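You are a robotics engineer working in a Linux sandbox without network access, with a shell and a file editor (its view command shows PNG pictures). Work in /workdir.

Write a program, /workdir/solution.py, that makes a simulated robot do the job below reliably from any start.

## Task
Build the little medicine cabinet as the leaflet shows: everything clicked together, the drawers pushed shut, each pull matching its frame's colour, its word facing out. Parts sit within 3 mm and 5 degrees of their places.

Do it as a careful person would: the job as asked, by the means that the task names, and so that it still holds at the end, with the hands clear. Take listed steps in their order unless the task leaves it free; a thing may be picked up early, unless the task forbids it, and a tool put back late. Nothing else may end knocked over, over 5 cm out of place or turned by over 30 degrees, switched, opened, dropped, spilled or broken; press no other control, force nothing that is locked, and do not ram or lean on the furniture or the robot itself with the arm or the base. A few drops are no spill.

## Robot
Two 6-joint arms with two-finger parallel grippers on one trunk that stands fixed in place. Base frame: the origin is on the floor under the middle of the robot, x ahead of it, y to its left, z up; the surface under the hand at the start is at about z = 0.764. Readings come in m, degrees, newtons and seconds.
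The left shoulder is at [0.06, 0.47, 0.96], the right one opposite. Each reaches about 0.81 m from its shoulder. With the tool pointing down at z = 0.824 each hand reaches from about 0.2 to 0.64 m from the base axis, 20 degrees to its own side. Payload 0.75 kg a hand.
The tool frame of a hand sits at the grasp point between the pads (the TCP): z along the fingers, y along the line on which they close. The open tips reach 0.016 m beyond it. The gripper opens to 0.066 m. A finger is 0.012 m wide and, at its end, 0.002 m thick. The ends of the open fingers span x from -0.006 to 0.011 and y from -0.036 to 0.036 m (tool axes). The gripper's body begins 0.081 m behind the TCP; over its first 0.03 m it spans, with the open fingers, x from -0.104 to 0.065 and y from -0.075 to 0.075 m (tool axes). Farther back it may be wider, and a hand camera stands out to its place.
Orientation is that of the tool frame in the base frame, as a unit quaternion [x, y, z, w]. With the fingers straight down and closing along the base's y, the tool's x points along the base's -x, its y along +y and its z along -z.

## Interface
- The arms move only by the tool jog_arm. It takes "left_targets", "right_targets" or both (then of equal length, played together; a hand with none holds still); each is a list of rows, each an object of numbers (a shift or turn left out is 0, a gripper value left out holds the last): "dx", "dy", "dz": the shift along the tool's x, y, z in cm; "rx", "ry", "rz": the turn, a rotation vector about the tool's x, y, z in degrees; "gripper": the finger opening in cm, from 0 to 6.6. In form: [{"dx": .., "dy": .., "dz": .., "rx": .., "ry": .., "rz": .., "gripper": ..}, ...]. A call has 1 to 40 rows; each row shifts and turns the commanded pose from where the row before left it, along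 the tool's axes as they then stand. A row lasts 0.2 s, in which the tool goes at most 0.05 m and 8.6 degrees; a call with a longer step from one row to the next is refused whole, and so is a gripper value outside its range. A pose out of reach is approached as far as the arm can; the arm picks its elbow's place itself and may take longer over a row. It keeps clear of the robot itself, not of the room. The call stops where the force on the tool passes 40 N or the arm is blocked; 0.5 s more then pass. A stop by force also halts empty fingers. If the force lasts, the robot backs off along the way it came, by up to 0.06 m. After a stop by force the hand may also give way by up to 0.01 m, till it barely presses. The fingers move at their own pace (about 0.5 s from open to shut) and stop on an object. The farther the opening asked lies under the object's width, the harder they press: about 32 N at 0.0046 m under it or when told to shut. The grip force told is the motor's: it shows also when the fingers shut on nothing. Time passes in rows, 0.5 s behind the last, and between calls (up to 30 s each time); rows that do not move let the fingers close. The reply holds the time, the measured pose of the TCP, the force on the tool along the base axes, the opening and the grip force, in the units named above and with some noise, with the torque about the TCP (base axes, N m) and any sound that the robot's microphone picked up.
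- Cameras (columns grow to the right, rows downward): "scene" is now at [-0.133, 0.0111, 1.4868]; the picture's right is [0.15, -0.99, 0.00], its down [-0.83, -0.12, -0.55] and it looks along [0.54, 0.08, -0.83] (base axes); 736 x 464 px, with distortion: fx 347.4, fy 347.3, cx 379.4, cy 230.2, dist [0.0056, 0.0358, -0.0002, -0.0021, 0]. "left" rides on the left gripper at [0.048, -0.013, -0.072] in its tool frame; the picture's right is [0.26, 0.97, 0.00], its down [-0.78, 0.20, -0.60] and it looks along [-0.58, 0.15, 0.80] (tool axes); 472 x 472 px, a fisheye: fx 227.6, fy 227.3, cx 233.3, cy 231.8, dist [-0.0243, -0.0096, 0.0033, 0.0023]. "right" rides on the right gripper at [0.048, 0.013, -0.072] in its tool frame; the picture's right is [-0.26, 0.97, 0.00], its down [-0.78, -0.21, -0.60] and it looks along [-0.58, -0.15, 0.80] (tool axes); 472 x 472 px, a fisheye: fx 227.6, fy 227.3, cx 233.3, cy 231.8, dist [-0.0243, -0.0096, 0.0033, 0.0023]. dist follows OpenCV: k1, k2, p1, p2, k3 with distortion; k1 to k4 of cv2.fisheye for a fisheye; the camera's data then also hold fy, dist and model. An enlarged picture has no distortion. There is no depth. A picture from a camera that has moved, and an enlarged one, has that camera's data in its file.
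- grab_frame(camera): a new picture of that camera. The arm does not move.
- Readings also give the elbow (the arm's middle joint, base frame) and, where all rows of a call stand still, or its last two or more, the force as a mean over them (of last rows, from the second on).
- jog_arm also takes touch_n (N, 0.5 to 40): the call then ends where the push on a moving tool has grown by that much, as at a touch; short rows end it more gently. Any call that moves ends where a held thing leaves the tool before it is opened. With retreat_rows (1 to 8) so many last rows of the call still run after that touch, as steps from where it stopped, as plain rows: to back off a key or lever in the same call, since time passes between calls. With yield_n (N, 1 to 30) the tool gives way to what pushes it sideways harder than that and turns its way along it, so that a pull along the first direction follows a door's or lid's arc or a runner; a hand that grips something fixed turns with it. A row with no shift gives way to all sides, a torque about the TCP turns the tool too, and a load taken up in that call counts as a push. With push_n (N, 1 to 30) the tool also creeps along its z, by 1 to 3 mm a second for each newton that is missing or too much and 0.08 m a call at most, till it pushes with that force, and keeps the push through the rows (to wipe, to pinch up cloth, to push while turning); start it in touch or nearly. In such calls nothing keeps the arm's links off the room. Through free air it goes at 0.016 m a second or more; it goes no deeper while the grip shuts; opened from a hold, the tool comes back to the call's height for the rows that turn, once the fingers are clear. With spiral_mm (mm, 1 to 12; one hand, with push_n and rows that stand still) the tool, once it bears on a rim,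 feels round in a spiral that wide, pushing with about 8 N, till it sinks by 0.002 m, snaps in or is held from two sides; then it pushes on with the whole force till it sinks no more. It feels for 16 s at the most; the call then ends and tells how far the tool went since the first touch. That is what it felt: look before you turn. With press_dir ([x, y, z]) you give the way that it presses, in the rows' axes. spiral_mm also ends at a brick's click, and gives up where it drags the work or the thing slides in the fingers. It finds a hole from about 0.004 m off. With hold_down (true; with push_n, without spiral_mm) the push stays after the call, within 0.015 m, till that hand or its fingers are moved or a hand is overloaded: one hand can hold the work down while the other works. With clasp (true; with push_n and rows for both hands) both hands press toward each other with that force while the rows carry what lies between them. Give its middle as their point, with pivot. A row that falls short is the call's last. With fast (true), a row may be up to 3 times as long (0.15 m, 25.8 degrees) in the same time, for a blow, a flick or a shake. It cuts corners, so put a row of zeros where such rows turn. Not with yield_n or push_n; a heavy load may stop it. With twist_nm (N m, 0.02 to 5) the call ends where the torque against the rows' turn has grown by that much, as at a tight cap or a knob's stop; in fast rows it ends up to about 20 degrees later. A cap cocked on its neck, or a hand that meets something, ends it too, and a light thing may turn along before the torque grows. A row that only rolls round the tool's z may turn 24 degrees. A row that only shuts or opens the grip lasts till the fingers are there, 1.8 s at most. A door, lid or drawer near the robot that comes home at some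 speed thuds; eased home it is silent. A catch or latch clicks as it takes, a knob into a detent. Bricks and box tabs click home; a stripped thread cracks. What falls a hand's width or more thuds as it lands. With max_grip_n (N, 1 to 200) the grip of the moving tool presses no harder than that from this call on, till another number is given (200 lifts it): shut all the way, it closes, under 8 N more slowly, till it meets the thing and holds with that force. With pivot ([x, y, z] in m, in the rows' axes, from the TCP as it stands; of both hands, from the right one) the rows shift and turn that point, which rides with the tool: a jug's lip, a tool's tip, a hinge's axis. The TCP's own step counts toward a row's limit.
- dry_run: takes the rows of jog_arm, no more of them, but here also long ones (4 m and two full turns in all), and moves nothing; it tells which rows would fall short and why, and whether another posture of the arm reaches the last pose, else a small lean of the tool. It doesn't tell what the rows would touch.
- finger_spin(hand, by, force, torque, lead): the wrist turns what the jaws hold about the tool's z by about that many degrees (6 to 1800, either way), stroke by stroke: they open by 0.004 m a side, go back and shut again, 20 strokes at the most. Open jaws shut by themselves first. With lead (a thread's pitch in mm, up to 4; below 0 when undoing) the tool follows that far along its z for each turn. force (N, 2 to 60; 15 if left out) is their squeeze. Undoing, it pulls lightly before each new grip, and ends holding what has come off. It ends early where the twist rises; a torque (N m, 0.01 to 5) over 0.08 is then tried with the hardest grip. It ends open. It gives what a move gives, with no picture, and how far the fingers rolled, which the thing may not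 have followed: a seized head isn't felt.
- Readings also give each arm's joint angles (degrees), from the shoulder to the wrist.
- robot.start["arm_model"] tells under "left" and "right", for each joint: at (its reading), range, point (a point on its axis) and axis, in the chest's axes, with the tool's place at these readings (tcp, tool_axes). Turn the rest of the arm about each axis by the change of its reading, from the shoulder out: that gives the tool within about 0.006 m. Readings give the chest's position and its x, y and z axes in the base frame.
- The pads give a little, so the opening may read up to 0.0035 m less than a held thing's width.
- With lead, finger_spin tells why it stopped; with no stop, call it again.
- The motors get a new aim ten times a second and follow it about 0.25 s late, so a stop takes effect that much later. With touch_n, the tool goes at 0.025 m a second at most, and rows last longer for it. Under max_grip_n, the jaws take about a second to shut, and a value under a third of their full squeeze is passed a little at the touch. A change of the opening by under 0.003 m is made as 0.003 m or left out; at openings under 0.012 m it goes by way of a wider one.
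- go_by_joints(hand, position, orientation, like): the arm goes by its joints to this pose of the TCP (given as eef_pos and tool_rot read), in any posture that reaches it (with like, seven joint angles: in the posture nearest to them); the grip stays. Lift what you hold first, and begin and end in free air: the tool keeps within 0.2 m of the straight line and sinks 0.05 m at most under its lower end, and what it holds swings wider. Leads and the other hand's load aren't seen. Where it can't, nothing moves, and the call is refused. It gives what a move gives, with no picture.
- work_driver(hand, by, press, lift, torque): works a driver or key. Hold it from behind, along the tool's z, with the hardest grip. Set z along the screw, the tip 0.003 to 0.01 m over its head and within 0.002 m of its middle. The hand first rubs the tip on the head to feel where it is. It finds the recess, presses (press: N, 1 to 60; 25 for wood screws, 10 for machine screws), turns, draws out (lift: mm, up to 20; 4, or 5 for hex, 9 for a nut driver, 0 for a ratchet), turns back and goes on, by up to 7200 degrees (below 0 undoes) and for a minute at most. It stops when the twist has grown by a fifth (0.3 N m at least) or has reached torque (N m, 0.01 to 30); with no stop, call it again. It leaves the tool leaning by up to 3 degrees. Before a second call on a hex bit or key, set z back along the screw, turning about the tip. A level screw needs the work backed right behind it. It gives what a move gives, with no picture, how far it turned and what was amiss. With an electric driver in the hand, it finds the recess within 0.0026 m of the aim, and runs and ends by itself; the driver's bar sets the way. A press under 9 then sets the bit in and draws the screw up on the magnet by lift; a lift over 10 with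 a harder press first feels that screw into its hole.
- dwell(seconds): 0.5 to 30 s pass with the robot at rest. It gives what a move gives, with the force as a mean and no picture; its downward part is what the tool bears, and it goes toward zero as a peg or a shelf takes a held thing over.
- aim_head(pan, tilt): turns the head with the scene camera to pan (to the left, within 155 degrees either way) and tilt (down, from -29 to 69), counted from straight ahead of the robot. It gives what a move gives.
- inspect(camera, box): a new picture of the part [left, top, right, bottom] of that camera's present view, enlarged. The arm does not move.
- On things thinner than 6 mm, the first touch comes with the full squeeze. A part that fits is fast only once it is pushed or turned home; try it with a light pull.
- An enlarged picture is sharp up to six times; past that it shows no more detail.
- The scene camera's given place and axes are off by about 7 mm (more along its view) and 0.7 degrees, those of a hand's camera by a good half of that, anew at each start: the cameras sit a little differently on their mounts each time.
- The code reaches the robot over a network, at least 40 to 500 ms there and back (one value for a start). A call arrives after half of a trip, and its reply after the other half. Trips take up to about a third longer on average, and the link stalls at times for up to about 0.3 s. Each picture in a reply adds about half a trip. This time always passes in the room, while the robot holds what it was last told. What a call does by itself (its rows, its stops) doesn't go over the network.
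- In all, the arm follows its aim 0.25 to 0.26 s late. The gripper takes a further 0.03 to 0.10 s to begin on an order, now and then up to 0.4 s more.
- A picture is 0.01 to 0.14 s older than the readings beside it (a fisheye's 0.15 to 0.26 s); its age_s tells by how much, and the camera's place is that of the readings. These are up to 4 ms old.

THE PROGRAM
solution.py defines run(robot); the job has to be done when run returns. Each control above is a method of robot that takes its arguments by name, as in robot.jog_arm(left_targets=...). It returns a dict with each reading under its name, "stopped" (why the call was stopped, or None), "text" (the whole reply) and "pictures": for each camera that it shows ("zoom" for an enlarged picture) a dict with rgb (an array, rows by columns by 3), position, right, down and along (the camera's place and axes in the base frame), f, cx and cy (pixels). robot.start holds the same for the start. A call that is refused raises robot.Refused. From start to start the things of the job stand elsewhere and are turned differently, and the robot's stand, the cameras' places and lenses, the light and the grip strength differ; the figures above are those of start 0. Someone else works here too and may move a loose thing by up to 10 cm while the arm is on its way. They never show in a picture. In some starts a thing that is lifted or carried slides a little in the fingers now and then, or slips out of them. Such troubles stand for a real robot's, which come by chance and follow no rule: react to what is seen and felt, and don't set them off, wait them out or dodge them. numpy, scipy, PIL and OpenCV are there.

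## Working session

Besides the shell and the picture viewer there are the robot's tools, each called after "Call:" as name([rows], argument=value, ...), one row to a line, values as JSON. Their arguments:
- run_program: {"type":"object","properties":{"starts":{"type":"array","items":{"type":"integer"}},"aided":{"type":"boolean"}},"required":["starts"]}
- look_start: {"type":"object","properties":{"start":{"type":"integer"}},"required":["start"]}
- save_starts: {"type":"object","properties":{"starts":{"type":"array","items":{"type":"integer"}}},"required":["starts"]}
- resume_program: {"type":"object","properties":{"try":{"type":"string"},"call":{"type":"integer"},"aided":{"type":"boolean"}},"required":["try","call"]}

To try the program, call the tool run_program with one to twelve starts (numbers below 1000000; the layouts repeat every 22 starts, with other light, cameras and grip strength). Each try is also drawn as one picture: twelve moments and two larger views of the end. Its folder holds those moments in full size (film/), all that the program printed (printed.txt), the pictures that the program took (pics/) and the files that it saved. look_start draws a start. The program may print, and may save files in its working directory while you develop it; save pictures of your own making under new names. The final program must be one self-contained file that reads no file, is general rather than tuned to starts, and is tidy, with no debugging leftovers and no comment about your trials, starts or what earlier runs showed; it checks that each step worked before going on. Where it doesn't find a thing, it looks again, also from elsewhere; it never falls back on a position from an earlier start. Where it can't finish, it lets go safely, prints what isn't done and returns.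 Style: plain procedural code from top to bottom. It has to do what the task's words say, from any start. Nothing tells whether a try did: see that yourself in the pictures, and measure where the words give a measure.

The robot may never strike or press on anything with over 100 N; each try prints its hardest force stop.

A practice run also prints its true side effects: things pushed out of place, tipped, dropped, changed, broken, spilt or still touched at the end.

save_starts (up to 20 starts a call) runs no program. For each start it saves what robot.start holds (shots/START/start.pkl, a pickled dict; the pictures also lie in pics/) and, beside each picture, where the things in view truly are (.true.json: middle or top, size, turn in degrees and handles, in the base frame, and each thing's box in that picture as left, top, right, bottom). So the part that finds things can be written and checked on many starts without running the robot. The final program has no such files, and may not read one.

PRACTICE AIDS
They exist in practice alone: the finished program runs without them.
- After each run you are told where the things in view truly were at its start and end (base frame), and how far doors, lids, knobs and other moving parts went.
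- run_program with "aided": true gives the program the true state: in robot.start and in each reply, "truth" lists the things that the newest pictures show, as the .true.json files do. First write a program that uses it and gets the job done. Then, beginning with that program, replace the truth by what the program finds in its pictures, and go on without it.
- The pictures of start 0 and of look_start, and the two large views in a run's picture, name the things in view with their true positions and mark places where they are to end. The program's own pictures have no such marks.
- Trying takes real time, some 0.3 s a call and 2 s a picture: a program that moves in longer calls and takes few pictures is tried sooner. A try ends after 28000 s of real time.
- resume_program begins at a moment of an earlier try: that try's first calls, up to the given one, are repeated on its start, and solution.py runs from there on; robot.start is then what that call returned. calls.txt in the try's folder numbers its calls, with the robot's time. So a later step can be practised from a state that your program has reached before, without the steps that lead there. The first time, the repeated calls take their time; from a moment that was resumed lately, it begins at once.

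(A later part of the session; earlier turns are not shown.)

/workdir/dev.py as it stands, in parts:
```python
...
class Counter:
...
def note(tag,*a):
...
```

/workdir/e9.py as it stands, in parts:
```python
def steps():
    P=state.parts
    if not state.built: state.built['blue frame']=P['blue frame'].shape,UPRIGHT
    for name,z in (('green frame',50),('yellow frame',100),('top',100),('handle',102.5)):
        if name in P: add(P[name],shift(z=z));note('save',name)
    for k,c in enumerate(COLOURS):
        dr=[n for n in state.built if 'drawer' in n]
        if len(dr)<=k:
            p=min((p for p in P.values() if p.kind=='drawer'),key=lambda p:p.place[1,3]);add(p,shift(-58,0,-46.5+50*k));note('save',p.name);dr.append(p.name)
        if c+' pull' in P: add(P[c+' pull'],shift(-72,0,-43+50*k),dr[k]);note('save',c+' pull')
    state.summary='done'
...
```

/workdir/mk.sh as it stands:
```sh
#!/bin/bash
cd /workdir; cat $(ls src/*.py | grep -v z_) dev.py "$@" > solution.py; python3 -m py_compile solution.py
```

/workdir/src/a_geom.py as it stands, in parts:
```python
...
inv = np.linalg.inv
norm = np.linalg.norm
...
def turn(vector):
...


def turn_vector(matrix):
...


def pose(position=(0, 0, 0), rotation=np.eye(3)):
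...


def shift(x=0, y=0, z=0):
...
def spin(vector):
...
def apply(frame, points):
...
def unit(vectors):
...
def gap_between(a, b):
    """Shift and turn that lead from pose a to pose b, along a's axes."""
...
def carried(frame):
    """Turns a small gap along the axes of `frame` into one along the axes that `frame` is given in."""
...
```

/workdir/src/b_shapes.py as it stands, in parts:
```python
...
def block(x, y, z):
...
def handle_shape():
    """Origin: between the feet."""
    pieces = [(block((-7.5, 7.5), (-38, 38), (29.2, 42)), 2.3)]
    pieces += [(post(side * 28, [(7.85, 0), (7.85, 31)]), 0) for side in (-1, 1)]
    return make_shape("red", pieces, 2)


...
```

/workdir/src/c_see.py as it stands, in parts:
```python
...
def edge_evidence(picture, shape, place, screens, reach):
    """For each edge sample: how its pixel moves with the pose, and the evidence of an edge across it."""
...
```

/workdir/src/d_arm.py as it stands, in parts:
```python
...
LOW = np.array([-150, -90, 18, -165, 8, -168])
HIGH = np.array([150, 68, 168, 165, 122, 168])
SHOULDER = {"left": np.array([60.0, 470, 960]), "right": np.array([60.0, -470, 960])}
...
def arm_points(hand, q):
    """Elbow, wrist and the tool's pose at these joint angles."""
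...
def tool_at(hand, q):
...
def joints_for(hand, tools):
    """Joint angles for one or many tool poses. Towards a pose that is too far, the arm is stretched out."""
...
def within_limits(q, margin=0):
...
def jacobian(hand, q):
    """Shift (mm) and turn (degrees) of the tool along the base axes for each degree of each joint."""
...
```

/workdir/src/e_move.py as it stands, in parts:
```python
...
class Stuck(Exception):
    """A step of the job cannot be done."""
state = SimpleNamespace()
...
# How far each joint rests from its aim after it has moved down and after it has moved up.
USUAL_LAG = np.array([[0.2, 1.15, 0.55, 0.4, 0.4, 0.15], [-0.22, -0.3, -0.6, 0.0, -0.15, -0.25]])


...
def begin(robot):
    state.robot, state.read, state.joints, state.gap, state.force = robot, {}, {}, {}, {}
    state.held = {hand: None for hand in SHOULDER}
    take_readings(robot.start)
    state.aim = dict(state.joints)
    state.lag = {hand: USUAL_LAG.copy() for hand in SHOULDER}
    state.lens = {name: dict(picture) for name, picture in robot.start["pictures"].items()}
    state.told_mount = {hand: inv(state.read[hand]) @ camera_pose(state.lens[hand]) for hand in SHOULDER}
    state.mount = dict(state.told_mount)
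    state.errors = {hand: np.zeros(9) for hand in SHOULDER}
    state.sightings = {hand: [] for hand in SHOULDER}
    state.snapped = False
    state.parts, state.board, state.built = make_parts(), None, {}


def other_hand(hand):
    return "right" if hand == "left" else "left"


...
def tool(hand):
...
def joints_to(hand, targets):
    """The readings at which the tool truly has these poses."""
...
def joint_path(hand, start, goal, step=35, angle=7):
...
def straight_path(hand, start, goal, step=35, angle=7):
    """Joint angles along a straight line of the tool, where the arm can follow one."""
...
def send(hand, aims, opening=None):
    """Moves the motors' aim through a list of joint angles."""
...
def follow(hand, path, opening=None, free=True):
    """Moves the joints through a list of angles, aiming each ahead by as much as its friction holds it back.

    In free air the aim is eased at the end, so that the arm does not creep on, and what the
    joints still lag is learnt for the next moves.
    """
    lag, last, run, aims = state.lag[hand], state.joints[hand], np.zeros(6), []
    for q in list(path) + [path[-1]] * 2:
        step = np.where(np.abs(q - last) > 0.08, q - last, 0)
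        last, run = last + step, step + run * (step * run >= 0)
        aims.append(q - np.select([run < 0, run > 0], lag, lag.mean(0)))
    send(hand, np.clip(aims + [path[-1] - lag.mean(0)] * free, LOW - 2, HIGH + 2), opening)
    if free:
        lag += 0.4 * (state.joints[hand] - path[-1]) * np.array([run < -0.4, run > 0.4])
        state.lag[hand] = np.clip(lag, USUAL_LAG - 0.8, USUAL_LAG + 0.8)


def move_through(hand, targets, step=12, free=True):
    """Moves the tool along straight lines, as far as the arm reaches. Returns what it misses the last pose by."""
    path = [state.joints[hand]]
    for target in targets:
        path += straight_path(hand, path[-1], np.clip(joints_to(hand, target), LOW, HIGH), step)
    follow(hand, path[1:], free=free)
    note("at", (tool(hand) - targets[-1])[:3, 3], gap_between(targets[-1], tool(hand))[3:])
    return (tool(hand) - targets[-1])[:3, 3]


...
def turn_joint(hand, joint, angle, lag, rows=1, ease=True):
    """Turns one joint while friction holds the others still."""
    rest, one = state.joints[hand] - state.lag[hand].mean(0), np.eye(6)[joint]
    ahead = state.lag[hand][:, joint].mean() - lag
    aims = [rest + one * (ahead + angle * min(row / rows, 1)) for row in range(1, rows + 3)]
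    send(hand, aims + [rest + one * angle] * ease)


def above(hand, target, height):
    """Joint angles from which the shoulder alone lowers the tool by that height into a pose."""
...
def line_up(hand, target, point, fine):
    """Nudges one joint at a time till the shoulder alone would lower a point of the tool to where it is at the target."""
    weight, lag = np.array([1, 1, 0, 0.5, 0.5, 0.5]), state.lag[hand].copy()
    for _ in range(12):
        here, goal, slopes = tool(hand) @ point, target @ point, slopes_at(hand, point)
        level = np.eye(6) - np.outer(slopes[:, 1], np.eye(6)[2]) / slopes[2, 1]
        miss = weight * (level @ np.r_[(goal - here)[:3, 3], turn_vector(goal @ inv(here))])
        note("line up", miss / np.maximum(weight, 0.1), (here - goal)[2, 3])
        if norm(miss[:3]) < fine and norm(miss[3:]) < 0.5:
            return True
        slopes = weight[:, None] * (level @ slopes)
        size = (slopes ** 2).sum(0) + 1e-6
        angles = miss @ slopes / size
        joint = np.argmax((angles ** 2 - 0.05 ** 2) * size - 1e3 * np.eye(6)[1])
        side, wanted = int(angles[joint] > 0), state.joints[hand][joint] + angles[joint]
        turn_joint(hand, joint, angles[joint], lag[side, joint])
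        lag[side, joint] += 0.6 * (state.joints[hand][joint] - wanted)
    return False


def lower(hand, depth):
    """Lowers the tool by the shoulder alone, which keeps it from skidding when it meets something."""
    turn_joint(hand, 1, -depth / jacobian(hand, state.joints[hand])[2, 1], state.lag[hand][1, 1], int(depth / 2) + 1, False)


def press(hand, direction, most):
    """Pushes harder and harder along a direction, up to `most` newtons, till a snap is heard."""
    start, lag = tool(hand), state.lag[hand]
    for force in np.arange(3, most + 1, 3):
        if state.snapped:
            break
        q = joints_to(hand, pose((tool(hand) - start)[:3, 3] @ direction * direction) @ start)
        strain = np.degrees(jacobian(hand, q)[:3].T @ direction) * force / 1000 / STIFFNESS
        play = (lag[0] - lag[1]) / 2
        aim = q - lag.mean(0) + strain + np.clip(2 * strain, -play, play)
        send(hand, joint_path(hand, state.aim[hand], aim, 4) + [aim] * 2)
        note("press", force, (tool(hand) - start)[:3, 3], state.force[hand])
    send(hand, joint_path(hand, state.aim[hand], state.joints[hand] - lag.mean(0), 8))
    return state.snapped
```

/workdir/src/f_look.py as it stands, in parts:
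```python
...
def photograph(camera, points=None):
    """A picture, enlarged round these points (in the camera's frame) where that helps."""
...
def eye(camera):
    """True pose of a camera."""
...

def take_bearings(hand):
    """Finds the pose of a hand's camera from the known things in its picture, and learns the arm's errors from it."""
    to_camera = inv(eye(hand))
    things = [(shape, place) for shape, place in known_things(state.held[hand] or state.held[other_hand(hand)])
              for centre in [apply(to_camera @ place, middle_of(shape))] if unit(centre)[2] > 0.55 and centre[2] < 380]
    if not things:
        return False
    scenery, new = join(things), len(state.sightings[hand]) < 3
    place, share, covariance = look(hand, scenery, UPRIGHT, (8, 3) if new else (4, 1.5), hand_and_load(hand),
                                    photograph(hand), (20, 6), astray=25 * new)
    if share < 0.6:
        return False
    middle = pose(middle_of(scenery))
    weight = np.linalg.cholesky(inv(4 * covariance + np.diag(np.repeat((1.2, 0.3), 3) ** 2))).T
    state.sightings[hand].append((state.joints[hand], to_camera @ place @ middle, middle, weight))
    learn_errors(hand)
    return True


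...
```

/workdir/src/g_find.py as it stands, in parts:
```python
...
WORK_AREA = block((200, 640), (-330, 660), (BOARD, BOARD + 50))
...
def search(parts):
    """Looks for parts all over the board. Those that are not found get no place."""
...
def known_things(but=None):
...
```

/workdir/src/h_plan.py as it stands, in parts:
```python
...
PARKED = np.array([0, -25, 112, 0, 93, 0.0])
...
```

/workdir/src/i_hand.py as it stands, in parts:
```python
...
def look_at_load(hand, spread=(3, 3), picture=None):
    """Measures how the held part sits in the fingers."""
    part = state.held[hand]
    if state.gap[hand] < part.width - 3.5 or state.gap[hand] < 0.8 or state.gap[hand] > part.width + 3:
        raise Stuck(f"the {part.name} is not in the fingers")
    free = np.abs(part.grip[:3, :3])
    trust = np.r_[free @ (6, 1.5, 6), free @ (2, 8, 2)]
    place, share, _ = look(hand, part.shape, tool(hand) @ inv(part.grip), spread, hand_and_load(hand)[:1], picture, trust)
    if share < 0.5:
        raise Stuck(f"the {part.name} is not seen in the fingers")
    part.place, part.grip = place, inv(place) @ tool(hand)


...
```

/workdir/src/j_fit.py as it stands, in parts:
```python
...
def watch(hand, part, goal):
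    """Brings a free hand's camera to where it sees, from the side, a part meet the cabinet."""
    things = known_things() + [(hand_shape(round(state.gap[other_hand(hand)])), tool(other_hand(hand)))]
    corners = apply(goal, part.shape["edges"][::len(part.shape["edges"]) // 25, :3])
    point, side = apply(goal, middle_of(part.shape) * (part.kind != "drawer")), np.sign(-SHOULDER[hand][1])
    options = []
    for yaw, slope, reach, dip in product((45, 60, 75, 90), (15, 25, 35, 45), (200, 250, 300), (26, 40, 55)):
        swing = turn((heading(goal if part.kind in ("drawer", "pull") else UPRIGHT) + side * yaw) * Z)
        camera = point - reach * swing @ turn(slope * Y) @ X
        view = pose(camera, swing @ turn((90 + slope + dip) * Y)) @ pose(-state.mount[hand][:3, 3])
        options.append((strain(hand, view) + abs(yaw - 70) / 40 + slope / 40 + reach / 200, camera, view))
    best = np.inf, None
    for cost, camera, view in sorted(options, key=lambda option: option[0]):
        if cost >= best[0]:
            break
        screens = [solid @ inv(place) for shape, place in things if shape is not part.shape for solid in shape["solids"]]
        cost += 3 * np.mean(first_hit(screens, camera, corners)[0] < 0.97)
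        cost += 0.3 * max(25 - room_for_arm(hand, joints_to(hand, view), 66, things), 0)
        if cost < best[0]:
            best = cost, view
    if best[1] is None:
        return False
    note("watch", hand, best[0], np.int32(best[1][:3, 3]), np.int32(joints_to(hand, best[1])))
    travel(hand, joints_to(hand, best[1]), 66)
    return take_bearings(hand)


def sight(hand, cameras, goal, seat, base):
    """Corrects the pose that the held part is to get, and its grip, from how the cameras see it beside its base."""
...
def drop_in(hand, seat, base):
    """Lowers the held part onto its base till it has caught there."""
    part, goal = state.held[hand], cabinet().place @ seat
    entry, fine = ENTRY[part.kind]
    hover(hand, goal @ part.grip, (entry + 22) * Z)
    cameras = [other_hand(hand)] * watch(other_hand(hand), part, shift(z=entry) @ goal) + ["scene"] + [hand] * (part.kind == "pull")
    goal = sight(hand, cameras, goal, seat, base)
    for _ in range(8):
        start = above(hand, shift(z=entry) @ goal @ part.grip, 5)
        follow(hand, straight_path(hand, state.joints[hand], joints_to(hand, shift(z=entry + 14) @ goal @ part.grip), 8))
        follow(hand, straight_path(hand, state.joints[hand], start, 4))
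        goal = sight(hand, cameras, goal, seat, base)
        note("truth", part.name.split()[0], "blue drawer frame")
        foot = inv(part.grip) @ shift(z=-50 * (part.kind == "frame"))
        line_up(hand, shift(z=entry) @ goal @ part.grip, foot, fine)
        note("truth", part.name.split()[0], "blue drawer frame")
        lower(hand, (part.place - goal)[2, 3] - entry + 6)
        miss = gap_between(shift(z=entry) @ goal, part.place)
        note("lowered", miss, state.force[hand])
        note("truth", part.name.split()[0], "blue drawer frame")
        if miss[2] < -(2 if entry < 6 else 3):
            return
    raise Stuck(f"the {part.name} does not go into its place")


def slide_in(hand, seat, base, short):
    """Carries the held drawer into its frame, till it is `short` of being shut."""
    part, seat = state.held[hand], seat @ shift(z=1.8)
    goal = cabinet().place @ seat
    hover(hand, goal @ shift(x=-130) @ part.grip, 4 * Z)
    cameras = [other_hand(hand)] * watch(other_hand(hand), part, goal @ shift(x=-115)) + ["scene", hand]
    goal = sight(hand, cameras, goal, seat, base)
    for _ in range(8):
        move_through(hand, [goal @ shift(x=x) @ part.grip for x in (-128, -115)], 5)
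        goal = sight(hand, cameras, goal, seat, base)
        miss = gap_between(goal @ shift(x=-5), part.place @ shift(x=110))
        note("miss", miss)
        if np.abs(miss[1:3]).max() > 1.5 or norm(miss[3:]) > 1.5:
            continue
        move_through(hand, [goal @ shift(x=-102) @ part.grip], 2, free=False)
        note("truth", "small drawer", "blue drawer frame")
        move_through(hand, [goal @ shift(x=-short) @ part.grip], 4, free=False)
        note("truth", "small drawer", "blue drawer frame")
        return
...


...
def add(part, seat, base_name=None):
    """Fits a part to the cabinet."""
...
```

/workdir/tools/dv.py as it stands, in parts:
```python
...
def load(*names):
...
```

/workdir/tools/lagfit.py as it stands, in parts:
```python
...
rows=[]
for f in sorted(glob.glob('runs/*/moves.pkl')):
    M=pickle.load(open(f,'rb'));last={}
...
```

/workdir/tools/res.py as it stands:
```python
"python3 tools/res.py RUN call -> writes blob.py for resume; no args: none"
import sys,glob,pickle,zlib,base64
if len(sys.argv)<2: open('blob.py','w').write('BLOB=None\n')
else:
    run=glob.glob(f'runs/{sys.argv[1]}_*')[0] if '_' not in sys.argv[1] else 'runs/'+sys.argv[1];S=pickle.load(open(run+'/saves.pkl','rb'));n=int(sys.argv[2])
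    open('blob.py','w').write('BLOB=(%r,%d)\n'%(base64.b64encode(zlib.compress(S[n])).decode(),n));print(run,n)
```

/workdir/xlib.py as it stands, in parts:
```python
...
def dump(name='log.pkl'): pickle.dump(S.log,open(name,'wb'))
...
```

```bash
cd /workdir && python3 - <<'EOF'
s=open('src/b_shapes.py').read()
s=s.replace("block((-7.5, 7.5), (-38, 38), (29.2, 42)), 2.3)","block((-7.75, 7.75), (-37.55, 37.55), (28.5, 41.35)), 3)").replace("[(7.85, 0), (7.85, 31)]","[(7.86, 0), (7.86, 30.5)]")
open('src/b_shapes.py','w').write(s)
EOF
cat > e12.py <<'EOF'
def main(robot):
    begin(Counter(robot));out=[]
    for hand in SHOULDER: follow(hand, joint_path(hand, state.joints[hand], PARKED))
    rng=np.random.default_rng(int(abs(state.read['left'][0,3])*1000+state.joints['left'][0]*1e3)%1000)
    for hand,az in(('left',-40),('right',50)):
        for r,z,lean in((300,930,0),(380,1000,0),(380,930,30),(450,930,0),(450,960,45),(520,1000,0),(520,930,20),(570,930,0),(600,930,35),(640,940,20),(400,930,-20)):
            a=az+rng.uniform(-8,8);T=pose(SHOULDER[hand]*(1,1,0)+turn(a*Z)@(r,0,z),turn((a+rng.uniform(-40,40)*(lean>25))*Z)@turn((180-lean)*Y))@spin(rng.uniform(-60,60)*Z)
            q=joints_for(hand,T)
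            if not within_limits(q,4): continue
            sg=np.r_[rng.choice([-1,1]),1,-1,rng.choice([-1,1],3)]*np.array([1,1,1.3,1,1,1])
            if rng.random()<0.5: sg[2]*=-1
            for s in(-1,1):
                send(hand,joint_path(hand,state.aim[hand],q+s*sg*2.6)+[q+s*sg*2.6]*2)
                send(hand,[q+s*sg*k for k in(2,1.5,1,0.6,0.3,0.1,0,0,0)])
                out.append((hand,q,-s*np.sign(sg),state.joints[hand]-q))
        follow(hand, joint_path(hand, state.joints[hand], PARKED))
    _pk.dump(out,open('lag.pkl','wb'))
EOF
./mk.sh e12.py
```

```text
(no output)
```

Call:
run_program(starts=[1,2,5], aided=true)

```text
start 1: the program ran to its end; ended at 239 s after 92 calls; force stops 0; side effects: none; picture: runs/024_start1/film.png
truly, at the start (base frame, m): blue drawer frame middle [0.443, 0.213, 0.801], turned -90.0 degrees; small drawer middle [0.339, 0.508, 0.794], turned -90.0 degrees; small drawer middle [0.338, 0.363, 0.794], turned -90.0 degrees; small drawer middle [0.338, 0.063, 0.794], turned -90.0 degrees; green drawer frame middle [0.503, 0.363, 0.8], turned -90.0 degrees; yellow drawer frame middle [0.503, 0.508, 0.8], turned -90.0 degrees; cabinet top middle [0.503, 0.063, 0.783], turned -90.0 degrees; carrying handle middle [0.538, -0.077, 0.794], turned -90.0 degrees; blue drawer pull middle [0.373, -0.124, 0.781], turned 134.0 degrees; green drawer pull middle [0.373, -0.023, 0.781], turned -29.0 degrees; yellow drawer pull middle [0.278, -0.112, 0.781], turned 81.0 degrees; medicine cabinet kit board middle [0.413, 0.213, 0.768], turned -90.0 degrees; medicine cabinet leaflet middle [0.7, 0.235, 0.897], turned -91.0 degrees
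truly, at the end (base frame, m): blue drawer frame middle [0.443, 0.213, 0.801], turned -90.0 degrees; small drawer middle [0.339, 0.508, 0.794], turned -90.0 degrees; small drawer middle [0.338, 0.363, 0.794], turned -90.0 degrees; small drawer middle [0.338, 0.063, 0.794], turned -90.0 degrees; green drawer frame middle [0.503, 0.363, 0.8], turned -90.0 degrees; yellow drawer frame middle [0.503, 0.508, 0.8], turned -90.0 degrees; cabinet top middle [0.503, 0.063, 0.783], turned -90.0 degrees; carrying handle middle [0.538, -0.077, 0.794], turned -90.0 degrees; blue drawer pull middle [0.373, -0.124, 0.781], turned 134.0 degrees; green drawer pull middle [0.373, -0.023, 0.781], turned -29.0 degrees; yellow drawer pull middle [0.278, -0.112, 0.781], turned 81.0 degrees; yellow t-shirt middle [0.377, -0.427, 0.775], its own corners (two of the hem, then the upper outer ends) [[0.486, -0.4, 0.777], [0.485, -0.475, 0.772], [0.406, -0.494, 0.773], [0.406, -0.364, 0.775]], the middle of its top edge [0.488, -0.423, 0.773], 29% lying open; right tool box catch middle [0.638, -0.427, 0.896], turned to 0.0 degrees (shut 0.0, open 100.0); medicine cabinet kit board middle [0.413, 0.213, 0.768], turned -90.0 degrees
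truly, parts that move: right tool box catch turns from 0 (shut) to 100 (open) degrees: 0 at the start, 0 to 0 on the way, 0 at the end

start 2: the program ran to its end; ended at 227 s after 92 calls; force stops 0; side effects: none; picture: runs/024_start2/film.png
truly, at the start (base frame, m): blue drawer frame middle [0.445, 0.22, 0.801], turned -90.0 degrees; small drawer middle [0.341, 0.515, 0.794], turned -90.0 degrees; small drawer middle [0.34, 0.37, 0.794], turned -90.0 degrees; small drawer middle [0.334, 0.06, 0.794], turned 7.0 degrees; green drawer frame middle [0.505, 0.37, 0.8], turned -90.0 degrees; yellow drawer frame middle [0.505, 0.515, 0.8], turned -90.0 degrees; cabinet top middle [0.496, 0.061, 0.783], turned -143.0 degrees; carrying handle middle [0.54, -0.07, 0.794], turned -90.0 degrees; blue drawer pull middle [0.404, -0.117, 0.781], turned 158.0 degrees; green drawer pull middle [0.472, -0.091, 0.781], turned 61.0 degrees; yellow drawer pull middle [0.262, -0.09, 0.781], turned -102.0 degrees; medicine cabinet kit board middle [0.415, 0.22, 0.768], turned -90.0 degrees
truly, at the end (base frame, m): blue drawer frame middle [0.445, 0.22, 0.801], turned -90.0 degrees; small drawer middle [0.341, 0.515, 0.794], turned -90.0 degrees; small drawer middle [0.34, 0.37, 0.794], turned -90.0 degrees; small drawer middle [0.334, 0.06, 0.794], turned 7.0 degrees; green drawer frame middle [0.505, 0.37, 0.8], turned -90.0 degrees; yellow drawer frame middle [0.505, 0.515, 0.8], turned -90.0 degrees; cabinet top middle [0.496, 0.061, 0.783], turned -143.0 degrees; carrying handle middle [0.54, -0.07, 0.794], turned -90.0 degrees; blue drawer pull middle [0.404, -0.117, 0.781], turned 158.0 degrees; green drawer pull middle [0.472, -0.091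, 0.781], turned 61.0 degrees; yellow drawer pull middle [0.262, -0.09, 0.781], turned -102.0 degrees; yellow t-shirt middle [0.376, -0.428, 0.775], its own corners (two of the hem, then the upper outer ends) [[0.486, -0.4, 0.777], [0.485, -0.475, 0.772], [0.406, -0.494, 0.773], [0.406, -0.364, 0.775]], the middle of its top edge [0.488, -0.423, 0.773], 29% lying open; right tool box catch middle [0.638, -0.427, 0.896], turned to 0.0 degrees (shut 0.0, open 100.0); medicine cabinet kit board middle [0.415, 0.22, 0.768], turned -90.0 degrees
truly, parts that move: right tool box catch turns from 0 (shut) to 100 (open) degrees: 0 at the start, 0 to 0 on the way, 0 at the end

start 5: the program ran to its end; ended at 233 s after 92 calls; force stops 0; side effects: none; picture: runs/024_start5/film.png
truly, at the start (base frame, m): blue drawer frame middle [0.445, 0.22, 0.801], turned -90.0 degrees; small drawer middle [0.34, 0.515, 0.794], turned -90.0 degrees; small drawer middle [0.34, 0.37, 0.794], turned -90.0 degrees; small drawer middle [0.291, 0.044, 0.794], turned 176.0 degrees; green drawer frame middle [0.505, 0.37, 0.8], turned -90.0 degrees; yellow drawer frame middle [0.505, 0.515, 0.8], turned -90.0 degrees; cabinet top middle [0.505, 0.07, 0.783], turned -90.0 degrees; carrying handle middle [0.54, -0.07, 0.794], turned -90.0 degrees; blue drawer pull middle [0.411, 0.062, 0.781], turned 1.0 degrees; green drawer pull middle [0.41, 0.02, 0.781], turned -4.0 degrees; yellow drawer pull middle [0.404, -0.071, 0.781], turned 116.0 degrees; medicine cabinet kit board middle [0.415, 0.22, 0.768], turned -90.0 degrees; medicine cabinet leaflet middle [0.706, 0.23, 0.897], turned -89.0 degrees
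truly, at the end (base frame, m): blue drawer frame middle [0.445, 0.22, 0.801], turned -90.0 degrees; small drawer middle [0.34, 0.515, 0.794], turned -90.0 degrees; small drawer middle [0.34, 0.37, 0.794], turned -90.0 degrees; small drawer middle [0.291, 0.044, 0.794], turned 176.0 degrees; green drawer frame middle [0.505, 0.37, 0.8], turned -90.0 degrees; yellow drawer frame middle [0.505, 0.515, 0.8], turned -90.0 degrees; cabinet top middle [0.505, 0.07, 0.783], turned -90.0 degrees; carrying handle middle [0.54, -0.07, 0.794], turned -90.0 degrees; blue drawer pull middle [0.411, 0.062, 0.781], turned 1.0 degrees; green drawer pull middle [0.41, 0.02, 0.781], turned -4.0 degrees; yellow drawer pull middle [0.404, -0.071, 0.781], turned 116.0 degrees; yellow t-shirt middle [0.377, -0.427, 0.775], its own corners (two of the hem, then the upper outer ends) [[0.486, -0.4, 0.777], [0.485, -0.475, 0.772], [0.406, -0.494, 0.773], [0.406, -0.364, 0.775]], the middle of its top edge [0.488, -0.423, 0.773], 29% lying open; right tool box catch middle [0.638, -0.427, 0.896], turned to 0.0 degrees (shut 0.0, open 100.0); medicine cabinet kit board middle [0.415, 0.22, 0.768], turned -90.0 degrees
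truly, parts that move: right tool box catch turns from 0 (shut) to 100 (open) degrees: 0 at the start, 0 to 0 on the way, 0 at the end
```

```bash
cd /workdir && cat > tools/lagfit2.py <<'EOF'
import sys;sys.path.insert(0,'tools')
from dv import *
g=load();globals().update(g);np.set_printoptions(precision=2,suppress=True,linewidth=170)
R=[]
for k,f in enumerate(sorted(glob.glob('runs/024*/lag.pkl'))):
    for h,q,d,lag in pickle.load(open(f,'rb')):
        e,w,T=arm_points(h,q);u=unit((w-SHOULDER[h])*(1,1,0));r=lambda p:(p-SHOULDER[h])@u/300
        R.append((k*2+(h=='left'),d,lag,[1,r(e),r(w)-r(e),r(T[:3,3])-r(w)],q))
for j in range(6):
    for s in(-1,1):
        S=[r for r in R if r[1][j]==s];y=np.array([r[2][j] for r in S]);F=np.array([r[3] for r in S]);G=np.eye(6)[[r[0] for r in S]]
        c=np.linalg.lstsq(F,y,rcond=None)[0];res=y-F@c;o=np.linalg.lstsq(G,res,rcond=None)[0]
        print(j,s,len(S),'mean %.2f sd %.2f -> %.2f -> %.2f'%(y.mean(),y.std(),res.std(),(res-G@o).std()),c,'arms',o)
print(np.min([r[3] for r in R],0),np.max([r[3] for r in R],0))
for a in(0,1,3):
  print([ (round(r[3][1],1),float(np.round(r[2][1],1))) for r in R if r[0]==a and r[1][1]<0].__repr__().replace('np.float64',''))
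EOF
python3 tools/lagfit2.py
```

```text
0 -1 66 mean 0.04 sd 0.12 -> 0.12 -> 0.11 [ 0.19  0.04 -0.18 -0.  ] arms [ 0.01 -0.03 -0.05  0.08  0.02 -0.03]
0 1 66 mean -0.24 sd 0.11 -> 0.11 -> 0.11 [-0.3   0.05  0.04  0.01] arms [-0.    0.02  0.    0.02 -0.03 -0.  ]
1 -1 66 mean 1.10 sd 0.61 -> 0.44 -> 0.19 [ 0.7   1.56 -0.44  0.03] arms [-0.51  0.4  -0.32  0.47 -0.33  0.29]
1 1 66 mean -0.27 sd 0.57 -> 0.46 -> 0.25 [ 1.06  1.53 -2.24 -0.09] arms [-0.52  0.34 -0.27  0.41 -0.34  0.38]
2 -1 66 mean 0.15 sd 0.67 -> 0.52 -> 0.41 [-2.1  -1.95  3.44  0.18] arms [ 0.44 -0.43  0.1  -0.15  0.34 -0.3 ]
2 1 66 mean -0.35 sd 0.57 -> 0.54 -> 0.39 [-1.76 -0.82  1.88  0.53] arms [ 0.47 -0.48  0.21 -0.44  0.37 -0.12]
3 -1 66 mean 0.52 sd 0.23 -> 0.23 -> 0.21 [ 0.52 -0.05 -0.01  0.26] arms [-0.1  -0.06  0.    0.11  0.08 -0.03]
3 1 66 mean 0.22 sd 0.37 -> 0.34 -> 0.31 [ 2.16  0.07 -2.13  0.3 ] arms [-0.21  0.18 -0.17 -0.02  0.12  0.1 ]
4 -1 66 mean 0.33 sd 0.35 -> 0.30 -> 0.26 [-0.17  0.59  0.19  0.1 ] arms [-0.27  0.22 -0.04  0.1  -0.09  0.1 ]
4 1 66 mean -0.09 sd 0.33 -> 0.28 -> 0.21 [ 0.    0.75 -0.52  0.16] arms [-0.17  0.31 -0.11  0.16 -0.16 -0.04]
5 -1 66 mean -0.10 sd 0.40 -> 0.32 -> 0.31 [-3.34  0.04  3.45 -0.39] arms [ 0.2  -0.13  0.    0.01 -0.08  0.  ]
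5 1 66 mean -0.33 sd 0.26 -> 0.25 -> 0.23 [-1.6   0.    1.31  0.29] arms [-0.   -0.09  0.22 -0.12 -0.   -0.01]
[ 1.    0.1   0.84 -0.23] [1.   0.91 1.   0.47]
[((0.1), 0.1), ((0.3), 0.1), ((0.1), -0.0), ((0.5), 0.5), ((0.2), 0.2), ((0.7), 1.0), ((0.6), 0.6), ((0.9), 1.3), ((0.7), 0.9), ((0.9), 1.1), ((0.6), 0.6)]
[((0.1), 0.8), ((0.3), 1.0), ((0.1), 0.7), ((0.5), 1.4), ((0.2), 0.9), ((0.7), 2.3), ((0.6), 1.6), ((0.9), 2.0), ((0.7), 1.9), ((0.9), 2.5), ((0.6), 1.5)]
[((0.1), 0.7), ((0.3), 1.4), ((0.2), 0.9), ((0.5), 1.6), ((0.3), 1.1), ((0.7), 2.0), ((0.6), 1.3), ((0.9), 2.7), ((0.7), 1.9), ((0.9), 2.2), ((0.6), 1.8)]
```

```bash
cd /workdir && cat > tools/lagfit3.py <<'EOF'
import sys;sys.path.insert(0,'tools')
from dv import *
g=load();globals().update(g);np.set_printoptions(precision=2,suppress=True,linewidth=170)
R=[];S0={}
for k,f in enumerate(sorted(glob.glob('runs/024*/lag.pkl'))):
    M=pickle.load(open(f.replace('lag.pkl','moves.pkl'),'rb'))
    for h in SHOULDER: S0[k,h]=tool_at(h,[m for m in M if m['h']==h][0]['aims'][0])
    for h,q,d,lag in pickle.load(open(f,'rb')):
        e,w,T=arm_points(h,q);u=unit((w-SHOULDER[h])*(1,1,0));r=lambda p:(p-SHOULDER[h])@u/300
        B=np.linalg.solve(jacobian(h,q),carried(pose(S0[k,h][:3,3]-T[:3,3])))
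        R.append((k*2+(h=='left'),d,lag,[r(e),r(w)-r(e),r(T[:3,3])-r(w)],B))
for useE in(0,1):
    A=[];y=[];J=[]
    for a,d,lag,F,B in R:
        for j in range(6):
            row=np.zeros(36+12+6);row[a*6:a*6+6]=B[j]*useE;row[36+2*j+int(d[j]>0)]=1
            if j==1: row[48:50]=np.sum(F)*np.array([1,d[j]])
            if j==2: row[50:52]=(F[1]+F[2])*np.array([1,d[j]])
            if j==4: row[52:54]=F[2]*np.array([1,d[j]])
            A.append(row);y.append(lag[j]);J.append(j)
    A=np.array(A);y=np.array(y);J=np.array(J);w=1/np.array([.12,.2,.3,.25,.25,.25])[J]
    c=np.linalg.lstsq(np.r_[A*w[:,None],np.diag(np.r_[np.tile([.1,.1,.1,.5,.5,.5],6),np.full(18,.5)])],np.r_[y*w,np.zeros(54)],rcond=None)[0];res=y-A@c
    print('res',np.array([res[J==j].std() for j in range(6)]));print(c[36:48].reshape(6,2).T,c[48:])
    if useE:
        for (k,h),T in S0.items(): print(k,h,c[(k*2+(h=='left'))*6:][:6],'to vertical',turn_vector(turn(180*Y)@T[:3,:3].T),T[:3,3])
EOF
python3 tools/lagfit3.py
```

```text
res [0.11 0.48 0.62 0.31 0.34 0.34]
[[ 0.04 -0.64  0.43  0.52  0.34 -0.1 ]
 [-0.24 -1.68 -0.7   0.22 -0.09 -0.33]] [ 1.   -0.11  0.03  0.29 -0.03  0.05]
res [0.1  0.22 0.36 0.25 0.23 0.28]
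[[ 0.1   0.32  0.63  0.1   0.15  0.09]
 [-0.18 -0.72 -0.49 -0.19 -0.27 -0.15]] [ 0.68 -0.11  0.34  0.29  0.09  0.05]
0 left [ 0.73 -0.76  4.73 -0.13 -0.71  0.15] to vertical [-0.23 -0.69  0.11] [ 392.3  362.6 1032.4]
0 right [-0.36 -0.47 10.14  1.01 -0.47 -0.05] to vertical [ 0.8  -0.57 -0.34] [ 352.2  -14.8 1014.1]
1 left [ 0.07 -0.45  2.97 -0.01 -0.65  0.1 ] to vertical [-0.34 -0.69  0.11] [ 323.3  347.6 1124.3]
1 right [ 0.3   0.28  9.22  0.95 -0.44 -0.07] to vertical [ 0.8  -0.46 -0.23] [351.4 -28.6 992.9]
2 left [ 0.83 -0.52  3.61 -0.05 -0.68  0.  ] to vertical [-0.34 -0.69  0.11] [ 369.7  355.2 1033.8]
2 right [-0.42 -0.48  9.82  1.08 -0.42 -0.03] to vertical [ 0.8  -0.46 -0.23] [ 288.5    4.5 1053.4]
```

```bash
cd /workdir && cat >> tools/lagfit3.py <<'EOF'
print()
for (k,h),T in S0.items():
    e=c[(k*2+(h=='left'))*6:][:6];q=joints_for(h,T);print(h,-np.linalg.solve(jacobian(h,q),e),norm((T[:3,3]-SHOULDER[h])[:2]).round())
Q=[]
for f in sorted(glob.glob('shots/*/start.pkl'))[:40]:
    s=pickle.load(open(f,'rb'));Q.append([np.r_[turn_vector(turn(180*Y)@Rotation.from_quat(s[h+'_tool_rot']).as_matrix().T)] for h in SHOULDER])
print(np.mean(Q,0),np.std(Q,0))
for j in(2,4,5,3):
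  for s in(-1,1):
    S=[(r[3],r[2][j]-r[4][j]@c[r[0]*6:r[0]*6+6],r[1]) for r in R if r[1][j]==s];y=np.array([v[1] for v in S]);F=np.array([[1,*v[0],v[2][1]] for v in S])
    k=np.linalg.lstsq(F,y,rcond=None)[0];print(j,s,'mean %.2f sd %.2f -> %.2f'%(y.mean(),y.std(),(y-F@k).std()),k)
EOF
python3 tools/lagfit3.py | tail -19
```

```text
2 right [-0.42 -0.48  9.82  1.08 -0.42 -0.03] to vertical [ 0.8  -0.46 -0.23] [ 288.5    4.5 1053.4]

left [ 0.13  0.38  0.47 -0.09 -0.13  0.29] 349.0
right [ 0.05  0.86  0.41 -0.16 -0.16 -0.05] 541.0
left [ 0.25  0.23  0.36 -0.27  0.01  0.31] 290.0
right [ 0.07  0.71  0.51 -0.16 -0.19 -0.02] 529.0
left [ 0.15  0.32  0.35 -0.19 -0.01  0.17] 330.0
right [ 0.02 -0.98  4.07 -0.11 -1.93 -0.06] 527.0
[[-0.4  -0.66  0.12]
 [ 0.78 -0.54 -0.26]] [[0.16 0.12 0.07]
 [0.24 0.19 0.1 ]]
2 -1 mean 0.68 sd 0.30 -> 0.26 [-1.83 -0.84  3.08  0.32 -0.01]
2 1 mean 0.17 sd 0.42 -> 0.39 [-1.39  0.3   1.42  0.66 -0.  ]
4 -1 mean 0.16 sd 0.24 -> 0.24 [ 0.1  -0.05  0.08  0.03 -0.01]
4 1 mean -0.26 sd 0.22 -> 0.22 [ 0.27  0.14 -0.64  0.09  0.03]
5 -1 mean 0.09 sd 0.29 -> 0.26 [-2.17 -0.22  2.56 -0.34  0.02]
5 1 mean -0.15 sd 0.27 -> 0.25 [-0.54 -0.27  0.53  0.32  0.03]
3 -1 mean 0.10 sd 0.25 -> 0.25 [-0.56 -0.02  0.7   0.07 -0.01]
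3 1 mean -0.19 sd 0.25 -> 0.24 [ 0.99  0.08 -1.31  0.14 -0.01]
```

```bash
cd /workdir && python3 - <<'EOF'
s=open('src/e_move.py').read()
s=s.replace('''USUAL_LAG = np.array([[0.2, 1.15, 0.55, 0.4, 0.4, 0.15], [-0.22, -0.3, -0.6, 0.0, -0.15, -0.25]])
''','''LAG = np.array([[0.12, 0.32, 0.75, 0.15, 0.2, 0.12], [-0.18, -0.72, 0.05, -0.2, -0.28, -0.18]])
LAG_PER_METRE = np.array([[0, 2.6, 0, 0, 0, 0], [0, 1.9, 0, 0, 0, 0]])
''')
s=s.replace('''    state.aim = dict(state.joints)
    state.lag = {hand: USUAL_LAG.copy() for hand in SHOULDER}
''','''    state.drift = {hand: np.zeros(6) for hand in SHOULDER}
    state.aim = {hand: q - lag_at(hand, q).mean(0) for hand, q in state.joints.items()}
''')
s=s.replace('''def other_hand(''','''def lag_at(hand, q):
    reach = norm((tool_at(hand, q)[:3, 3] - SHOULDER[hand])[:2]) / 1000
    return LAG + LAG_PER_METRE * reach + state.drift[hand]


def other_hand(''')
a=s.index('    lag, last, run, aims = state.lag');b=s.index('def move_through')
s=s[:a]+'''    last, run, aims = state.joints[hand], np.zeros(6), []
    *path, before, goal = [last] + list(path)
    for q in (path + [before])[1:] + [before + share * (goal - before) for share in (0.55, 0.85, 1, 1)]:
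        step, lag = np.where(np.abs(q - last) > 0.08, q - last, 0), lag_at(hand, q)
        last, run = last + step, step + run * (step * run >= 0)
        aims.append(q - np.select([run < 0, run > 0], lag, lag.mean(0)))
    send(hand, np.clip(aims + [goal - lag.mean(0)] * free, LOW - 2, HIGH + 2), opening)
    if free:
        state.drift[hand] = np.clip(state.drift[hand] + 0.2 * (state.joints[hand] - goal) * (np.abs(run) > 0.5), -0.6, 0.6)


'''+s[b:]
s=s.replace('''    rest, one = state.joints[hand] - state.lag[hand].mean(0), np.eye(6)[joint]
    ahead = state.lag[hand][:, joint].mean() - lag
''','''    middle, one = lag_at(hand, state.joints[hand]).mean(0), np.eye(6)[joint]
    rest, ahead = state.joints[hand] - middle, middle[joint] - lag
''')
s=s.replace("state.lag[hand].copy()","lag_at(hand, state.joints[hand])")
s=s.replace('''    turn_joint(hand, 1, -depth / jacobian(hand, state.joints[hand])[2, 1], state.lag[hand][1, 1], int(depth / 2) + 1, False)''','''    q = state.joints[hand]
    turn_joint(hand, 1, -depth / jacobian(hand, q)[2, 1], lag_at(hand, q)[1, 1], int(depth / 2) + 1, False)''')
s=s.replace("start, lag = tool(hand), state.lag[hand]","start, lag = tool(hand), lag_at(hand, state.joints[hand])")
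open('src/e_move.py','w').write(s)

s=open('src/f_look.py').read()
s=s.replace('''    if share < 0.6:
        return False
    middle''','''    if share < 0.5:
        return False
    middle''')
open('src/f_look.py','w').write(s)

s=open('src/j_fit.py').read()
s=s.replace('''    return take_bearings(hand)
''','''    take_bearings(hand)
    return True
''')
a=s.index('    goal = sight(hand, cameras, goal, seat, base)\n    for _ in range(8):\n        start');b=s.index('def slide_in')
s=s[:a]+'''    goal = sight(hand, cameras, goal, seat, base)
    for _ in range(6):
        follow(hand, straight_path(hand, state.joints[hand], joints_to(hand, shift(z=entry + 14) @ goal @ part.grip), 8))
        follow(hand, straight_path(hand, state.joints[hand], above(hand, shift(z=entry) @ goal @ part.grip, 5), 4))
        goal = sight(hand, cameras, goal, seat, base)
        note("truth", part.name.split()[0], "blue drawer frame")
        foot = inv(part.grip) @ shift(z=-50 * (part.kind == "frame"))
        line_up(hand, shift(z=entry) @ goal @ part.grip, foot, fine)
        lower(hand, (part.place - goal)[2, 3] - entry + 6)
        note("lowered", gap_between(shift(z=entry) @ goal, part.place), state.force[hand])
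        goal = sight(hand, cameras, goal, seat, base)
        note("truth", part.name.split()[0], "blue drawer frame")
        miss = gap_between(shift(z=entry) @ goal, part.place)
        if miss[2] < -2 and norm(miss[:2]) < 2.5:
            return
    raise Stuck(f"the {part.name} does not go into its place")


'''+s[b:]
open('src/j_fit.py','w').write(s)

s=open('src/g_find.py').read()
s+='''

def refresh():
    """Checks with the head's camera that the parts are where they were, and looks for those that are not."""
    wide, lost = photograph("scene", apply(inv(state.head), WORK_AREA)), []
    for part in state.parts.values():
        if part.place is None or not is_there("scene", wide, part):
            lost.append(part)
    note("lost", [part.name for part in lost])
    if lost:
        search(lost)


def is_there(camera, picture, part):
    """Whether a picture shows the part in its place, or cannot show it."""
    to_camera = inv(eye(camera))
    screens = [(shape, to_camera @ place) for shape, place in known_things(part)]
    found = edge_evidence(picture, part.shape, to_camera @ part.place, screens, 3)
    if found is None or found[2].sum() < 30:
        return True
    share = (found[1].max(1) > 0.2).sum() / found[2].sum()
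    note("there", part.name, share)
    return share > 0.55
'''
open('src/g_find.py','w').write(s)
s=open('e9.py').read()
s=s.replace("if name in P: add(","if name in P: refresh();add(").replace("            p=min(","            refresh();p=min(").replace("in P: add(P[c+","in P: refresh();add(P[c+")
open('e9.py','w').write(s)
EOF
python3 tools/res.py; ./mk.sh blob.py e9.py
```

```text
(no output)
```

Call:
run_program(starts=[3], aided=true)

```text
start 3: the program ran to its end; ended at 534 s after 277 calls; force stops 0; side effects: pd drawer2 is still touched; picture: runs/025_start3/film.png
truly, at the start (base frame, m): blue drawer frame middle [0.445, 0.22, 0.801], turned -90.0 degrees; small drawer middle [0.34, 0.515, 0.794], turned -90.0 degrees; small drawer middle [0.34, 0.37, 0.794], turned -90.0 degrees; small drawer middle [0.34, 0.07, 0.794], turned -90.0 degrees; green drawer frame middle [0.505, 0.37, 0.8], turned -90.0 degrees; yellow drawer frame middle [0.505, 0.515, 0.8], turned -90.0 degrees; cabinet top middle [0.505, 0.07, 0.783], turned -90.0 degrees; carrying handle middle [0.54, -0.07, 0.794], turned -90.0 degrees; blue drawer pull middle [0.419, -0.043, 0.781], turned -48.0 degrees; green drawer pull middle [0.487, -0.108, 0.781], turned -54.0 degrees; yellow drawer pull middle [0.283, -0.094, 0.781], turned 108.0 degrees; medicine cabinet kit board middle [0.415, 0.22, 0.768], turned -90.0 degrees; medicine cabinet leaflet middle [0.703, 0.21, 0.897], turned -92.0 degrees
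truly, at the end (base frame, m): blue drawer frame middle [0.444, 0.22, 0.801], turned -89.0 degrees; small drawer middle [0.34, 0.515, 0.794], turned -90.0 degrees; small drawer middle [0.34, 0.37, 0.794], turned -90.0 degrees; small drawer middle [0.312, 0.218, 0.802], turned -88.0 degrees; green drawer frame middle [0.444, 0.22, 0.852], turned -89.0 degrees; yellow drawer frame middle [0.444, 0.22, 0.902], turned -89.0 degrees; cabinet top middle [0.444, 0.22, 0.935], turned -89.0 degrees; carrying handle middle [0.444, 0.22, 0.954], turned -89.0 degrees; blue drawer pull middle [0.419, -0.043, 0.781], turned -48.0 degrees; green drawer pull middle [0.487, -0.108, 0.781], turned -54.0 degrees; yellow drawer pull middle [0.283, -0.094, 0.781], turned 108.0 degrees; medicine cabinet kit board middle [0.415, 0.22, 0.768], turned -90.0 degrees; medicine cabinet leaflet middle [0.703, 0.21, 0.897], turned -92.0 degrees
truly, parts that move: right tool box catch turns from 0 (shut) to 100 (open) degrees: 0 at the start, 0 to 0 on the way, 0 at the end
 (most recent call last): | line 1593, in run | line 1612, in main | line 1605, in steps | line 1521, in add | line 1449, in slide_in | <run_path>.Stuck: the first drawer does not go into its frame |
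```

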